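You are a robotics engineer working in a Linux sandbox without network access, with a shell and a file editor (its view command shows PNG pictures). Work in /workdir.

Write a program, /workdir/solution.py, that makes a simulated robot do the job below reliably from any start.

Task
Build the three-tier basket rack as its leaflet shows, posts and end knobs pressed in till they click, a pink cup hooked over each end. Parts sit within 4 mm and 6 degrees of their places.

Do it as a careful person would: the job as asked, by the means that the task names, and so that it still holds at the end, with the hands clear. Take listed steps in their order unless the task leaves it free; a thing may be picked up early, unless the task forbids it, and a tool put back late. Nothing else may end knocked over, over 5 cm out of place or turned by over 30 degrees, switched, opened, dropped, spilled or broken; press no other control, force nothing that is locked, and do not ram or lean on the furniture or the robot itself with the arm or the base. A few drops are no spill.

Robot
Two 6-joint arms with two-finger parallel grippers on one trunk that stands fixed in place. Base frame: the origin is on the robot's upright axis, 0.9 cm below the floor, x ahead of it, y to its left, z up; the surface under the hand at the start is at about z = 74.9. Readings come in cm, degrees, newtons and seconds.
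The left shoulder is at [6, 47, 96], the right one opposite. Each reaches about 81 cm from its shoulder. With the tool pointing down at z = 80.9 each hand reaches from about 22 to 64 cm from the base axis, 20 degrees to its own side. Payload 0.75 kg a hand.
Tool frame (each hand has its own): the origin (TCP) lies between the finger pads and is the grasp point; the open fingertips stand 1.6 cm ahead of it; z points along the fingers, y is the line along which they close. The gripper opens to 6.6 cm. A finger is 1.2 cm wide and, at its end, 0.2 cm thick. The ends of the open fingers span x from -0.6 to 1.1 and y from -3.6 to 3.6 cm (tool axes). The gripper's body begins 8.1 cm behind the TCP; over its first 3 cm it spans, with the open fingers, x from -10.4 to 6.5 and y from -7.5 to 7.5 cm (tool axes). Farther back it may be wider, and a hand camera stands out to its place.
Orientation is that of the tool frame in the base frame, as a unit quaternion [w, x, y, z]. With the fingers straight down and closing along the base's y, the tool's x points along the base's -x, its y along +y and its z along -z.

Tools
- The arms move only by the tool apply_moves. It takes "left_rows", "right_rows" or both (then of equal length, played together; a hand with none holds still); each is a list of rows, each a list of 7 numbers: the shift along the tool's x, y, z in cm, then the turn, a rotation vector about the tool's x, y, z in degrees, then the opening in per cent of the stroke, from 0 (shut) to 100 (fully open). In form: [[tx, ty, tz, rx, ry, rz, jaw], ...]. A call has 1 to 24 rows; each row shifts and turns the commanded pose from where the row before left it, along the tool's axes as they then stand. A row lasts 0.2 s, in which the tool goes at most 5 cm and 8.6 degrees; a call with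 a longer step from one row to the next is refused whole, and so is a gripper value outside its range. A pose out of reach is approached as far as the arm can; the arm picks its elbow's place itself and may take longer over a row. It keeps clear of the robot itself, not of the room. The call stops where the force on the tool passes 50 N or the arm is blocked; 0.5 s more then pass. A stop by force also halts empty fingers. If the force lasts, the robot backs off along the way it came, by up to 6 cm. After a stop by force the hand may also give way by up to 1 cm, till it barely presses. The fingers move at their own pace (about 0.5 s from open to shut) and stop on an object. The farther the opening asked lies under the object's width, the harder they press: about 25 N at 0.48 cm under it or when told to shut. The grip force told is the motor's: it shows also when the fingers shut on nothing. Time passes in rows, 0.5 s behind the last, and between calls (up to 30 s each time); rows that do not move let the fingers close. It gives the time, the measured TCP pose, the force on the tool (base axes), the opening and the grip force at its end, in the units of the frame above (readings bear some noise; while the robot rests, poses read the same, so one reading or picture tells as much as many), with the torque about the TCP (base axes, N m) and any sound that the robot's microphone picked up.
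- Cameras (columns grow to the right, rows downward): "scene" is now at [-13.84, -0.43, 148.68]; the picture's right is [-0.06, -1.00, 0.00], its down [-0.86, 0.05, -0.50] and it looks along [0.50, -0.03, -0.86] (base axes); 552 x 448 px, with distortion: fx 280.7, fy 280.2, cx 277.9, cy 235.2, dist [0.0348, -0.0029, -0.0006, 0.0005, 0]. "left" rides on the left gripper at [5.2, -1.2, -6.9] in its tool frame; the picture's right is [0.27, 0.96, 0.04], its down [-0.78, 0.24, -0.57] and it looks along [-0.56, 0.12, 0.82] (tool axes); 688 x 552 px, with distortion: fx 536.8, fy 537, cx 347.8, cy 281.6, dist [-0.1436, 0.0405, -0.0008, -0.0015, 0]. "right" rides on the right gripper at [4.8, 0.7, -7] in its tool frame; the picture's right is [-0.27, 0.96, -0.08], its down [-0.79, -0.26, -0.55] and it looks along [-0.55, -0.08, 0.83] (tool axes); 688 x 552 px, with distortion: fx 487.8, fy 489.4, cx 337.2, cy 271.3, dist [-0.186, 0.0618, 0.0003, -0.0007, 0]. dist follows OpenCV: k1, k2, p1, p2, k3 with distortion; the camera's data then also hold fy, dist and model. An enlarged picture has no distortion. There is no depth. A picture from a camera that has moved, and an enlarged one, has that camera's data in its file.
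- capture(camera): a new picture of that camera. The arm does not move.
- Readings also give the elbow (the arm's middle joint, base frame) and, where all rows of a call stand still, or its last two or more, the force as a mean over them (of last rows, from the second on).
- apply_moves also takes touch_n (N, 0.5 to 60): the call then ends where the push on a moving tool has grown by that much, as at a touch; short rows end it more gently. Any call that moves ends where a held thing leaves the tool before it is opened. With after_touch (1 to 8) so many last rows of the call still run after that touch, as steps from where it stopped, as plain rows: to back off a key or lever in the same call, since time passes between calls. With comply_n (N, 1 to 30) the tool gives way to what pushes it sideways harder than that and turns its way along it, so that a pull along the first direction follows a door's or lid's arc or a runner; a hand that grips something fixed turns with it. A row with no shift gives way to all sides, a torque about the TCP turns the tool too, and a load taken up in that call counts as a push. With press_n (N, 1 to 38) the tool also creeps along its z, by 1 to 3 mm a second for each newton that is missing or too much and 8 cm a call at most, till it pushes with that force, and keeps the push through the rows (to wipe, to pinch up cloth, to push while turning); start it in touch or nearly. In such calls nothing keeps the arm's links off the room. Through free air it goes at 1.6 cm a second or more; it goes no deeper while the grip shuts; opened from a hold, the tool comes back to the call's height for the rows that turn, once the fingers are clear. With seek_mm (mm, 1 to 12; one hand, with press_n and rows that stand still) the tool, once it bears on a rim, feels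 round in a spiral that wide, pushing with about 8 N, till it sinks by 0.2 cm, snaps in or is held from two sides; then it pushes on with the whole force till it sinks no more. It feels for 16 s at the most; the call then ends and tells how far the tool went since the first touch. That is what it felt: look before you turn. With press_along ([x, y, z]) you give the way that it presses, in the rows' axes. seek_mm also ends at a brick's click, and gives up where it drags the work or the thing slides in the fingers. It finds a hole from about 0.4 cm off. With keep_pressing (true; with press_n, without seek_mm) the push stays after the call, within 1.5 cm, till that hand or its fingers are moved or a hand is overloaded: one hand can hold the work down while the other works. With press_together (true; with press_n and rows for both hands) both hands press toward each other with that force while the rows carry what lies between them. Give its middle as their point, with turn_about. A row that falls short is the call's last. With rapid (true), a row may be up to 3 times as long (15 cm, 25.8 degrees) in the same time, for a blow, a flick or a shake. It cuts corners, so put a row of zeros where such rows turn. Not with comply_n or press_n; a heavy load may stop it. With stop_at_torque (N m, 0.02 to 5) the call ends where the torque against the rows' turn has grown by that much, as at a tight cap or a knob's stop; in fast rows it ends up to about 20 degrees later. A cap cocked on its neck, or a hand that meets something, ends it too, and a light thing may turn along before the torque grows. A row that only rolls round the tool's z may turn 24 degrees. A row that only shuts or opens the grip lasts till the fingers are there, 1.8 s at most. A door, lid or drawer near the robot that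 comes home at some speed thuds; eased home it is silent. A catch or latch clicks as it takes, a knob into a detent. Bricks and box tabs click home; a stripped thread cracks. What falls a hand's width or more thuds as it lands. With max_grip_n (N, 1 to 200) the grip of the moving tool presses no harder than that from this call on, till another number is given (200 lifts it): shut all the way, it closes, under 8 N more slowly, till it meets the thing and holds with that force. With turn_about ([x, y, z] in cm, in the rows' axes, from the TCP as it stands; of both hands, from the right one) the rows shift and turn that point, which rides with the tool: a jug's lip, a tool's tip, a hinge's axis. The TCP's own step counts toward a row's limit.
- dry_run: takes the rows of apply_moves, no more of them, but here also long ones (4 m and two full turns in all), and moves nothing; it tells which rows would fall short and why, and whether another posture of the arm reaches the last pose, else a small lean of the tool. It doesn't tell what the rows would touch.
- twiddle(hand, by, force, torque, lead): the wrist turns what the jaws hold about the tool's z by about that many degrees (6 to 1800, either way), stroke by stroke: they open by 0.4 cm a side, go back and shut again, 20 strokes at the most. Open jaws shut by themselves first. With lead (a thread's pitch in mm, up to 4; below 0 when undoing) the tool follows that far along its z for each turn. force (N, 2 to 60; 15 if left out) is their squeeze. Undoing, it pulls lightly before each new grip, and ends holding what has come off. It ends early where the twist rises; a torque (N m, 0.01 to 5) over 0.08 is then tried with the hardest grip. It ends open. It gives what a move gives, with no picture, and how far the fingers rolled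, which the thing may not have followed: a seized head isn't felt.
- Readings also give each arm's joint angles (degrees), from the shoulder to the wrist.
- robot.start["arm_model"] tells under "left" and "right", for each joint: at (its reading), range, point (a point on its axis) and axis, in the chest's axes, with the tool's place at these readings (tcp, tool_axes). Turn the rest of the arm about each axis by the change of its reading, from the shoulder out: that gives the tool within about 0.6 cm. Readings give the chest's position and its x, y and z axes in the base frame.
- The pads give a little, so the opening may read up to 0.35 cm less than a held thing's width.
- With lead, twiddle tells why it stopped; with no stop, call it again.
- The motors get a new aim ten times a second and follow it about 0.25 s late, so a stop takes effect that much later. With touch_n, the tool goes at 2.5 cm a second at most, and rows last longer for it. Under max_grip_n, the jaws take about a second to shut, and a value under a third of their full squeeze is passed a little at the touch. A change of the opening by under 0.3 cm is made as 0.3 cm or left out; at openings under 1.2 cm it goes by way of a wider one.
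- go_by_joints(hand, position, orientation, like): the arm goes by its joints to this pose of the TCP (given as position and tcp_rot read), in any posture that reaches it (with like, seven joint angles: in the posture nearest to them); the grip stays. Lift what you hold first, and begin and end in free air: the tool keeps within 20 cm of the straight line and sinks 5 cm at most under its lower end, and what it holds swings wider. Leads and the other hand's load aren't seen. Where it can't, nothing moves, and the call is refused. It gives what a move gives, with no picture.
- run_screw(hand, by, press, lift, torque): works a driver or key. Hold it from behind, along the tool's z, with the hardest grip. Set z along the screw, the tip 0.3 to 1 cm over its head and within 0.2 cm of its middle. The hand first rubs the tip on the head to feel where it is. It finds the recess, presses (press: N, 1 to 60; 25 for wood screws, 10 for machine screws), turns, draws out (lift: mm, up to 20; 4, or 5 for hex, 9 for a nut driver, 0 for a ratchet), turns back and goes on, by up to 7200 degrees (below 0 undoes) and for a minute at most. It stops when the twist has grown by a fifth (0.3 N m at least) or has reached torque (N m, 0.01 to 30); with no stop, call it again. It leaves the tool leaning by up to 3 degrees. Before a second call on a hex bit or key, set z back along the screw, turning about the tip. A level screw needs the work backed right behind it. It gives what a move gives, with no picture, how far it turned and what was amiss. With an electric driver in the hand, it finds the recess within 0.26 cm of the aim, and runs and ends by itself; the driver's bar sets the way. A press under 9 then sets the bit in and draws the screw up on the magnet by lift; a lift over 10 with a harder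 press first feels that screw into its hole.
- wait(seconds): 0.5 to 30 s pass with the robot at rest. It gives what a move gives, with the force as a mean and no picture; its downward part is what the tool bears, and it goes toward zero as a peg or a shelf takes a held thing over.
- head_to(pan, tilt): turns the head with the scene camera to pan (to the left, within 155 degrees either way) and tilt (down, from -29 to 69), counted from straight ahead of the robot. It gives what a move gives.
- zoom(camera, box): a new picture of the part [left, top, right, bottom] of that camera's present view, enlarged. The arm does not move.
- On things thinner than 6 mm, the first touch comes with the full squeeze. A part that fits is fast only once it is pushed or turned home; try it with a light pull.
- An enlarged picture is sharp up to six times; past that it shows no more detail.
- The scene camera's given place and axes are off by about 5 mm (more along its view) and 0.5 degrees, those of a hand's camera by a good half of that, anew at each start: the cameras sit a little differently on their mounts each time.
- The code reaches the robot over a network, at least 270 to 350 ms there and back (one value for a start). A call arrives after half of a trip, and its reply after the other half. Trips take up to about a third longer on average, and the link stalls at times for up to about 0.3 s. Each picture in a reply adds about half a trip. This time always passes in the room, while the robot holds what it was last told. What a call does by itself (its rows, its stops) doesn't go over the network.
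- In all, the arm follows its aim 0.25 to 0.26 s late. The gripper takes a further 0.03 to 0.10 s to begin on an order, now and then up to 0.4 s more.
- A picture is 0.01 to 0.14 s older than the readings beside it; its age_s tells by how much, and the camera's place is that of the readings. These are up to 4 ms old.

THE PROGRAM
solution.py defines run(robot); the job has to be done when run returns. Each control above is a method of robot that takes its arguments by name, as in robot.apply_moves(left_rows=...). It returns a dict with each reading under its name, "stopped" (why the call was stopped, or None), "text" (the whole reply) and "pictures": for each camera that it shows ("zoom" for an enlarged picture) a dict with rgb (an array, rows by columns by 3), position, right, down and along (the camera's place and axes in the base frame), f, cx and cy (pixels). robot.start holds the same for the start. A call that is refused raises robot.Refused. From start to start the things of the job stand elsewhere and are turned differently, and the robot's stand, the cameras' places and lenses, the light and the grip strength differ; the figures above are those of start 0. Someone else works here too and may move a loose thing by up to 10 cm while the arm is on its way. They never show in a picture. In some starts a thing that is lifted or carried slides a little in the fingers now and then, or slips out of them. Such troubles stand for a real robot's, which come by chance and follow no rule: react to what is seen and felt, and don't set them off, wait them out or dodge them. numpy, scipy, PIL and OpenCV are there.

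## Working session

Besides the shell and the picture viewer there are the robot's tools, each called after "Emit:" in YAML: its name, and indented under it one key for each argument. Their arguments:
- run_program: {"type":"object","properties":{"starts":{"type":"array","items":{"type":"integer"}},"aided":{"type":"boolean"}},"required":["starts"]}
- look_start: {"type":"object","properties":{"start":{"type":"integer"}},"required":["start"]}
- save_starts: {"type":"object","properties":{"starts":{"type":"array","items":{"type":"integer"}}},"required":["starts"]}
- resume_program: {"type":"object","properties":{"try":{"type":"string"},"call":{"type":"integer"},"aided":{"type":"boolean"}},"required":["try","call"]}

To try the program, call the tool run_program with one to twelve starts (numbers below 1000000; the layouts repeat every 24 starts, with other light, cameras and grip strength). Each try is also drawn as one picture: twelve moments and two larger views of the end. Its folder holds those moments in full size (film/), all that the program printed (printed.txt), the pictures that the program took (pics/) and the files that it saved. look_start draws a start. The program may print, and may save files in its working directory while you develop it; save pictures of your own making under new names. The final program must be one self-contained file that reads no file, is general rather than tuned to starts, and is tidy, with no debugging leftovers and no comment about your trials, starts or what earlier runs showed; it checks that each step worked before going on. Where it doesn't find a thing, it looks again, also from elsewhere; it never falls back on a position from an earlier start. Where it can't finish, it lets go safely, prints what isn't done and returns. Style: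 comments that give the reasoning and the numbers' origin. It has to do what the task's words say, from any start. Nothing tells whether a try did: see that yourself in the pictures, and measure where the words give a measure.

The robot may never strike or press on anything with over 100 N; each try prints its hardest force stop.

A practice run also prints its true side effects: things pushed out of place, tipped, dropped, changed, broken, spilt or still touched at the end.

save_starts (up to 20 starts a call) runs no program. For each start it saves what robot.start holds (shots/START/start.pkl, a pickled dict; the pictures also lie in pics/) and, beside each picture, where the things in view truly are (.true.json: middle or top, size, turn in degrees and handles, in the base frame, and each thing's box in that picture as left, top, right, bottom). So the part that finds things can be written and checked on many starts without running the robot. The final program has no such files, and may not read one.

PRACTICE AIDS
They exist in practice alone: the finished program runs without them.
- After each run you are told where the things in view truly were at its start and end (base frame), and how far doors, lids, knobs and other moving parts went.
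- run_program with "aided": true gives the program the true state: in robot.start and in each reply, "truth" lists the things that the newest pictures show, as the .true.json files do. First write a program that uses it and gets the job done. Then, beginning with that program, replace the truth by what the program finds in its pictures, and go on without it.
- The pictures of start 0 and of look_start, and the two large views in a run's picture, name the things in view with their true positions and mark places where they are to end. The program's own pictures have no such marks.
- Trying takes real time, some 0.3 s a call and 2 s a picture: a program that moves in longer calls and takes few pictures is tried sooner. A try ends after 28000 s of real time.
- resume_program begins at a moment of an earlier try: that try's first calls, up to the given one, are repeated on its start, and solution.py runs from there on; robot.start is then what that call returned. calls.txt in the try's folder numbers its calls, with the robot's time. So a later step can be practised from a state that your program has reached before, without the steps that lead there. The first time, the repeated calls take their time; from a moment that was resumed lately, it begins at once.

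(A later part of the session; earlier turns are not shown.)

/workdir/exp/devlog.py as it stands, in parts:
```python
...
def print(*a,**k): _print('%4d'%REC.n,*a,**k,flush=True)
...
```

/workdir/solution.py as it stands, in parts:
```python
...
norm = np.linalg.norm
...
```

```bash
cd /workdir; cat > exp/v32.py <<'EOF'
import numpy as np
# purple; green; blue | dividers | cups | posts and knobs in view
D={112:"28.3 1.7 75.4 -86;28.3 1.7 86.9 -86;28.3 1.7 95.7 -87|28.1 5.1 87.2 4;28.2 5.0 76.1 4;28.6 -1.6 76.1 4;28.5 -1.6 87.2 -176|27.5 14.0 95.1 -87;29.0 -10.5 95.2 93|20.7 11.3 91.3;34.7 12.2 98;22 -8.7 81.4;35.9 -7.8 98;21.9 -8.7 91.3;20.7 11.3 98;20.7 11.3 81.4",
113:"27.1 .5 76 -87;27.1 .5 86.8 -87;27.1 .5 95.1 93|27.2 -2.6 76.6 3;26.9 3.6 76.6 -177;26.9 3.6 87 -177;27.2 -2.6 87 3|26.5 12.1 94.6 -87;27.7 -11 94.6 93|21 -9.3 81.6;21 -9.3 90.9;33.2 10.3 97.3;20 9.6 81.6;20 9.6 90.9;20 9.6 97.3;21 -9.3 97.3",
114:"27.9 -.5 76.3 -89;27.9 -.4 87.8 91;27.8 -.4 96.7 91|27.9 -3.8 88.1 1;28 -3.8 77 -179;27.8 2.9 88.1 1;27.9 2.9 77 1|27.7 11.9 96.1 -89;27.9 -12.7 96.1 91|34.8 9.8 99;35.1 -10.4 99;20.6 9.5 82.3;20.6 9.5 92.3;20.9 -10.6 99;21 -10.7 82.3;20.9 -10.7 92.3",
115:"28.4 2.1 76.3 -93;28.4 2.2 88.2 88;28.4 2.2 97.3 88|28.6 5.6 77.1 -3;28.2 -1.2 88.5 -2;28.5 5.6 88.5 178;28.3 -1.3 77.1 -3|27.9 -10.5 96.7 88;29 14.9 96.7 -92|20.7 -7.9 82.5;36.1 12.3 99.7;21.6 12.8 82.5;21.6 12.8 92.8;20.7 -7.8 99.7;20.7 -7.9 92.8;21.6 12.9 99.7",
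116:"27.5 2 76.7 -91;27.4 1.9 87.6 89;27.4 1.9 96 -91|27.6 5.1 77.4 179;27.4 -1.2 77.4 -1;27.5 5 87.9 179;27.4 -1.2 87.9 179|27.6 13.6 95.5 -91;27.4 -9.8 95.5 89|20.9 11.5 98.2;20.7 -7.6 98.2;20.7 -7.5 82.4;20.7 -7.5 91.8;34 -7.7 98.2;20.9 11.6 82.4;20.9 11.5 91.8",
117:"27.5 0 76.5 -87;27.4 .1 87.7 93;27.5 .1 96.4 -87|27.7 -3.2 77.2 3;27.3 3.3 88 -177;27.6 -3.2 88 3;27.3 3.2 77.2 -177|26.8 12.1 95.8 -87;28 -12 95.8 93|20.1 9.6 92;34.8 -9.4 98.6;21.1 -10.1 82.3;21 -10.1 98.6;20.1 9.5 82.3;20.1 9.6 98.6;21.1 -10.1 92",
118:"28.8 1.9 76.6 -90;28.8 1.8 88.6 -90;28.8 1.8 97.8 90|28.8 -1.5 77.3 -180;28.7 -1.6 88.9 -180;28.8 5.3 77.3 0;28.8 5.3 88.9 0|28.8 14.7 97.3 -90;28.9 -11 97.3 90|21.4 12.4 82.8;36.1 12.4 100.3;21.5 -8.7 93.2;21.5 -8.7 100.3;21.5 -8.7 82.8;36.2 -8.7 100.3;21.4 12.3 93.2",
119:"28.8 2.1 76.2 -89;28.7 2.1 86.9 91;28.7 2 95.2 -89|28.8 -1 76.8 -179;28.7 5.2 87.2 -179;28.8 -1 87.2 1;28.7 5.2 76.8 -179|28.8 -9.5 94.7 91;28.6 13.6 94.7 -89|22 11.4 91.1;35.2 11.5 97.4;35.4 -7.3 97.4;22.3 -7.4 81.7;22.2 -7.4 91.1;22.2 -7.5 97.4;22 11.4 81.7",
120:"27.5 .8 77.2 -88;27.5 .8 88 -88;27.5 .8 96.4 92|27.6 -2.4 88.3 2;27.4 3.9 77.8 -178;27.6 -2.4 77.8 2;27.4 3.9 88.3 -178|27.1 12.4 95.9 -88;27.8 -10.8 95.9 92|21.2 -8.9 82.8;33.9 10.5 98.6;20.6 10 82.8;20.6 10.1 98.6;21.1 -8.9 92.2;21.2 -8.9 98.6;20.6 10.1 92.2",
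121:"28.2 .7 76.9 -86;28.2 .6 88.1 94;28.2 .6 96.7 94|28.4 -2.6 88.4 -176;28.1 3.9 77.5 -176;28.5 -2.5 77.5 4;28 3.9 88.4 4|29.1 -11.4 96.2 94;27.3 12.6 96.2 -86|20.7 10 82.7;22.1 -9.7 92.4;34.3 10.9 99;20.6 9.9 92.4;20.6 9.9 99;22.1 -9.6 82.7;35.8 -8.7 99"}
for k,v in D.items():
    B,V,C,P=[np.array([r.split() for r in g.split(';')],float) for g in v.split('|')]
    s=(B[2,2]-B[0,2])/19.6; c=B[:,:2].mean(0)
    def loc(p,a): a=np.radians(a); return (p[:,:2]-c)@np.array([[np.cos(a),-np.sin(a)],[np.sin(a),np.cos(a)]])
    yaw=min(np.arange(B[0,3]-1,B[0,3]+1,.05),key=lambda a:abs(loc(P,a)).std(0).sum())
    w=lambda a:abs((a+90)%180-90).max()
    h=(P[:,2]-B[0,2])/s
    print(k,'tiers off %.1f mm'%(10*np.linalg.norm(B[:,:2]-B[0,:2],axis=1).max()),'| dividers sideways %.1f mm at'%(10*abs(loc(V,yaw)[:,1]).max()),(abs(loc(V,yaw)[:,0])/s).round(1),
      '| cups along wall',(10*loc(C,yaw)[:,1]).round(1),'| turn %.1f'%max(w(B[:,3]-yaw),w(V[:,3]-yaw-90),w(C[:,3]-yaw)),'| peg heights',np.unique(h.round(2)))
EOF
python3 exp/v32.py; ls runs/032_start112/film | tail -4; python3 - <<'EOF'
import glob,cv2,numpy as np
ims=[]
for k in range(112,122):
    f=max(glob.glob(f'/workdir/runs/032_start{k}/pics/*_zoom.png'),key=lambda p:int(p.split('/')[-1].split('_')[0]))
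    im=cv2.resize(cv2.imread(f),(380,308)); cv2.putText(im,str(k),(5,22),0,.7,(0,255,255),2); ims.append(im)
cv2.imwrite('/tmp/m.png',np.vstack([np.hstack(ims[:5]),np.hstack(ims[5:])]))
EOF
md5sum solution.py runs/032_start112/solution.py
```

```text
112 tiers off 0.0 mm | dividers sideways 1.0 mm at [3.3 3.2 3.2 3.2] | cups along wall [-0.5 -0.5] | turn 0.5 | peg heights [ 5.79 15.35 21.82]
113 tiers off 0.0 mm | dividers sideways 0.7 mm at [3.2 3.2 3.2 3.2] | cups along wall [ 0.2 -0.1] | turn 0.0 | peg heights [ 5.75 15.29 21.86]
114 tiers off 1.4 mm | dividers sideways 0.9 mm at [3.2 3.2 3.2 3.2] | cups along wall [ 0.5 -1.8] | turn 0.0 | peg heights [ 5.76 15.37 21.81]
115 tiers off 1.0 mm | dividers sideways 0.5 mm at [3.2 3.1 3.2 3.2] | cups along wall [0.5 0.4] | turn 0.5 | peg heights [ 5.79 15.4  21.84]
116 tiers off 1.4 mm | dividers sideways 1.3 mm at [3.2 3.2 3.1 3.2] | cups along wall [0.4 0.9] | turn 0.4 | peg heights [ 5.79 15.33 21.83]
117 tiers off 1.4 mm | dividers sideways 0.7 mm at [3.2 3.2 3.2 3.1] | cups along wall [-0.8 -0.6] | turn 0.2 | peg heights [ 5.71 15.27 21.77]
118 tiers off 1.0 mm | dividers sideways 1.1 mm at [3.1 3.2 3.2 3.2] | cups along wall [0.6 0.4] | turn 0.2 | peg heights [ 5.73 15.35 21.91]
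119 tiers off 1.4 mm | dividers sideways 0.3 mm at [3.2 3.2 3.2 3.2] | cups along wall [-0.6 -0. ] | turn 0.4 | peg heights [ 5.67 15.37 21.87]
120 tiers off 0.0 mm | dividers sideways 0.1 mm at [3.3 3.2 3.3 3.2] | cups along wall [-0.5 -0.5] | turn 0.3 | peg heights [ 5.72 15.31 21.85]
121 tiers off 1.0 mm | dividers sideways 1.4 mm at [3.2 3.2 3.1 3.2] | cups along wall [ 0.1 -0.1] | turn 0.2 | peg heights [ 5.74 15.34 21.88]
08_1288s.png
09_1511s.png
10_1876s.png
11_2107s.png
637077ab1d7e9f22b7ac44bc15fe4bbe  solution.py
637077ab1d7e9f22b7ac44bc15fe4bbe  runs/032_start112/solution.py
```

View /tmp/m.png

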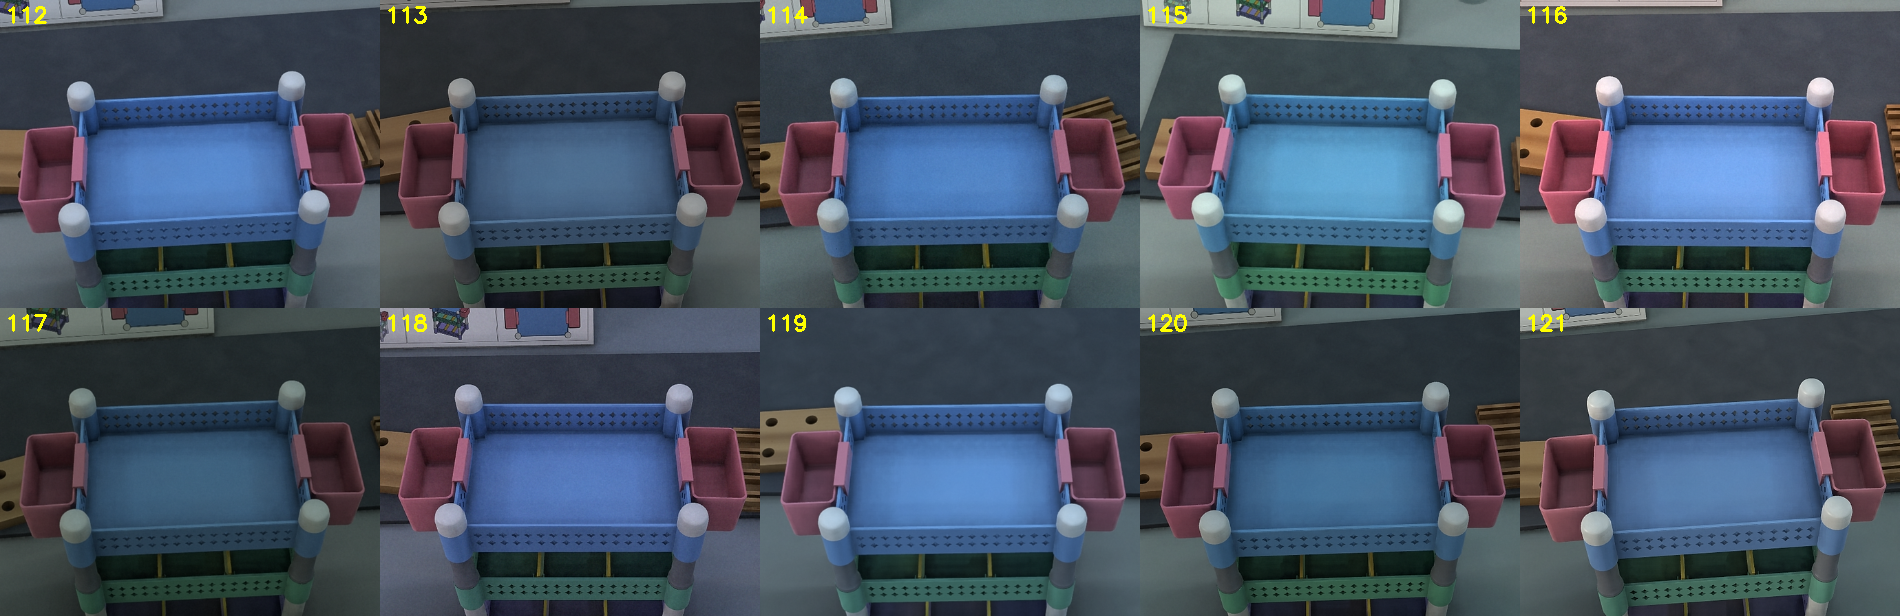

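View /workdir/runs/032_start114/film.png

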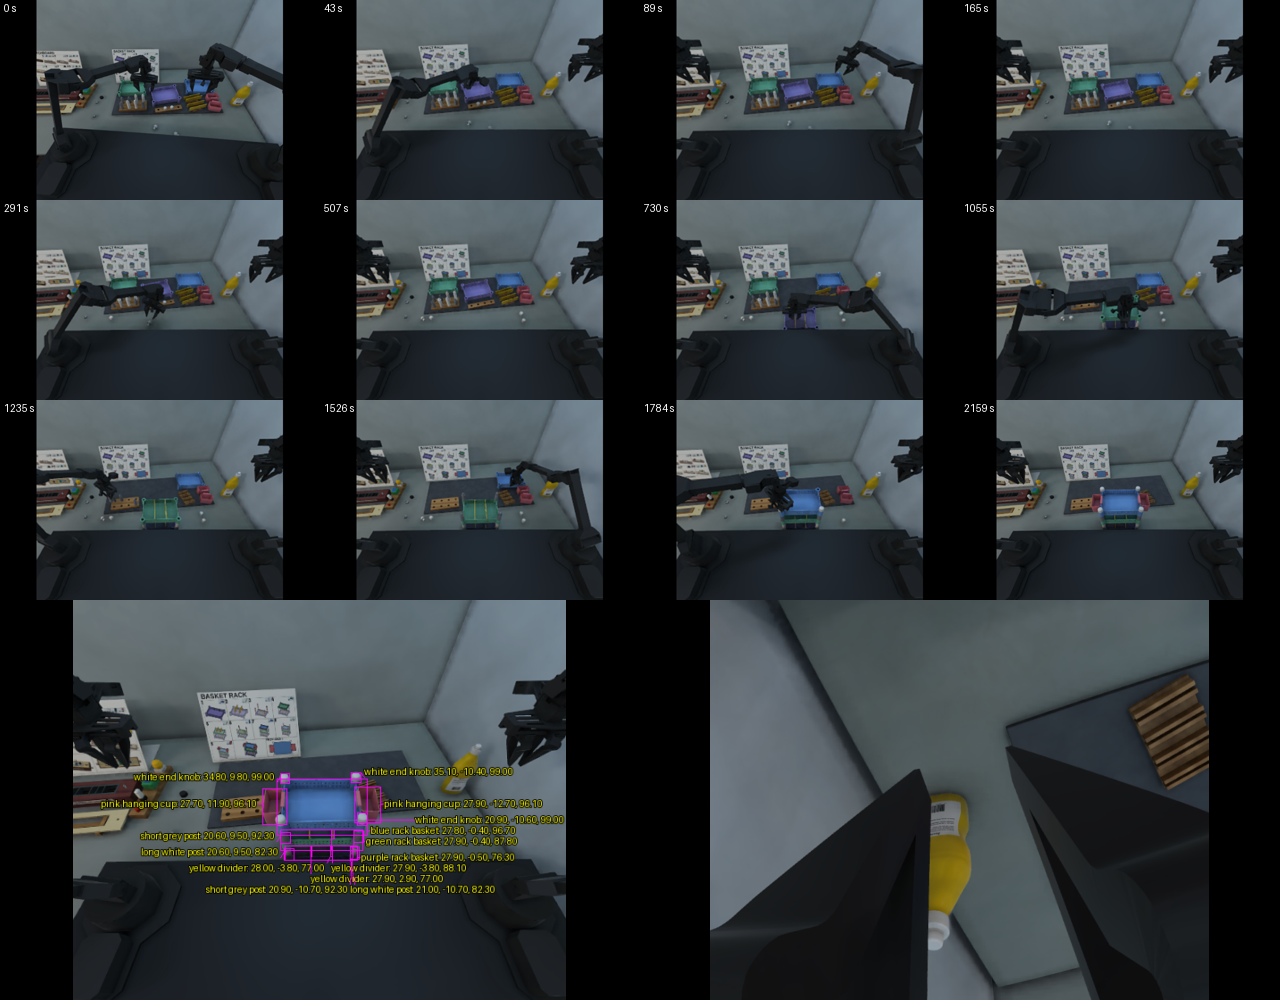

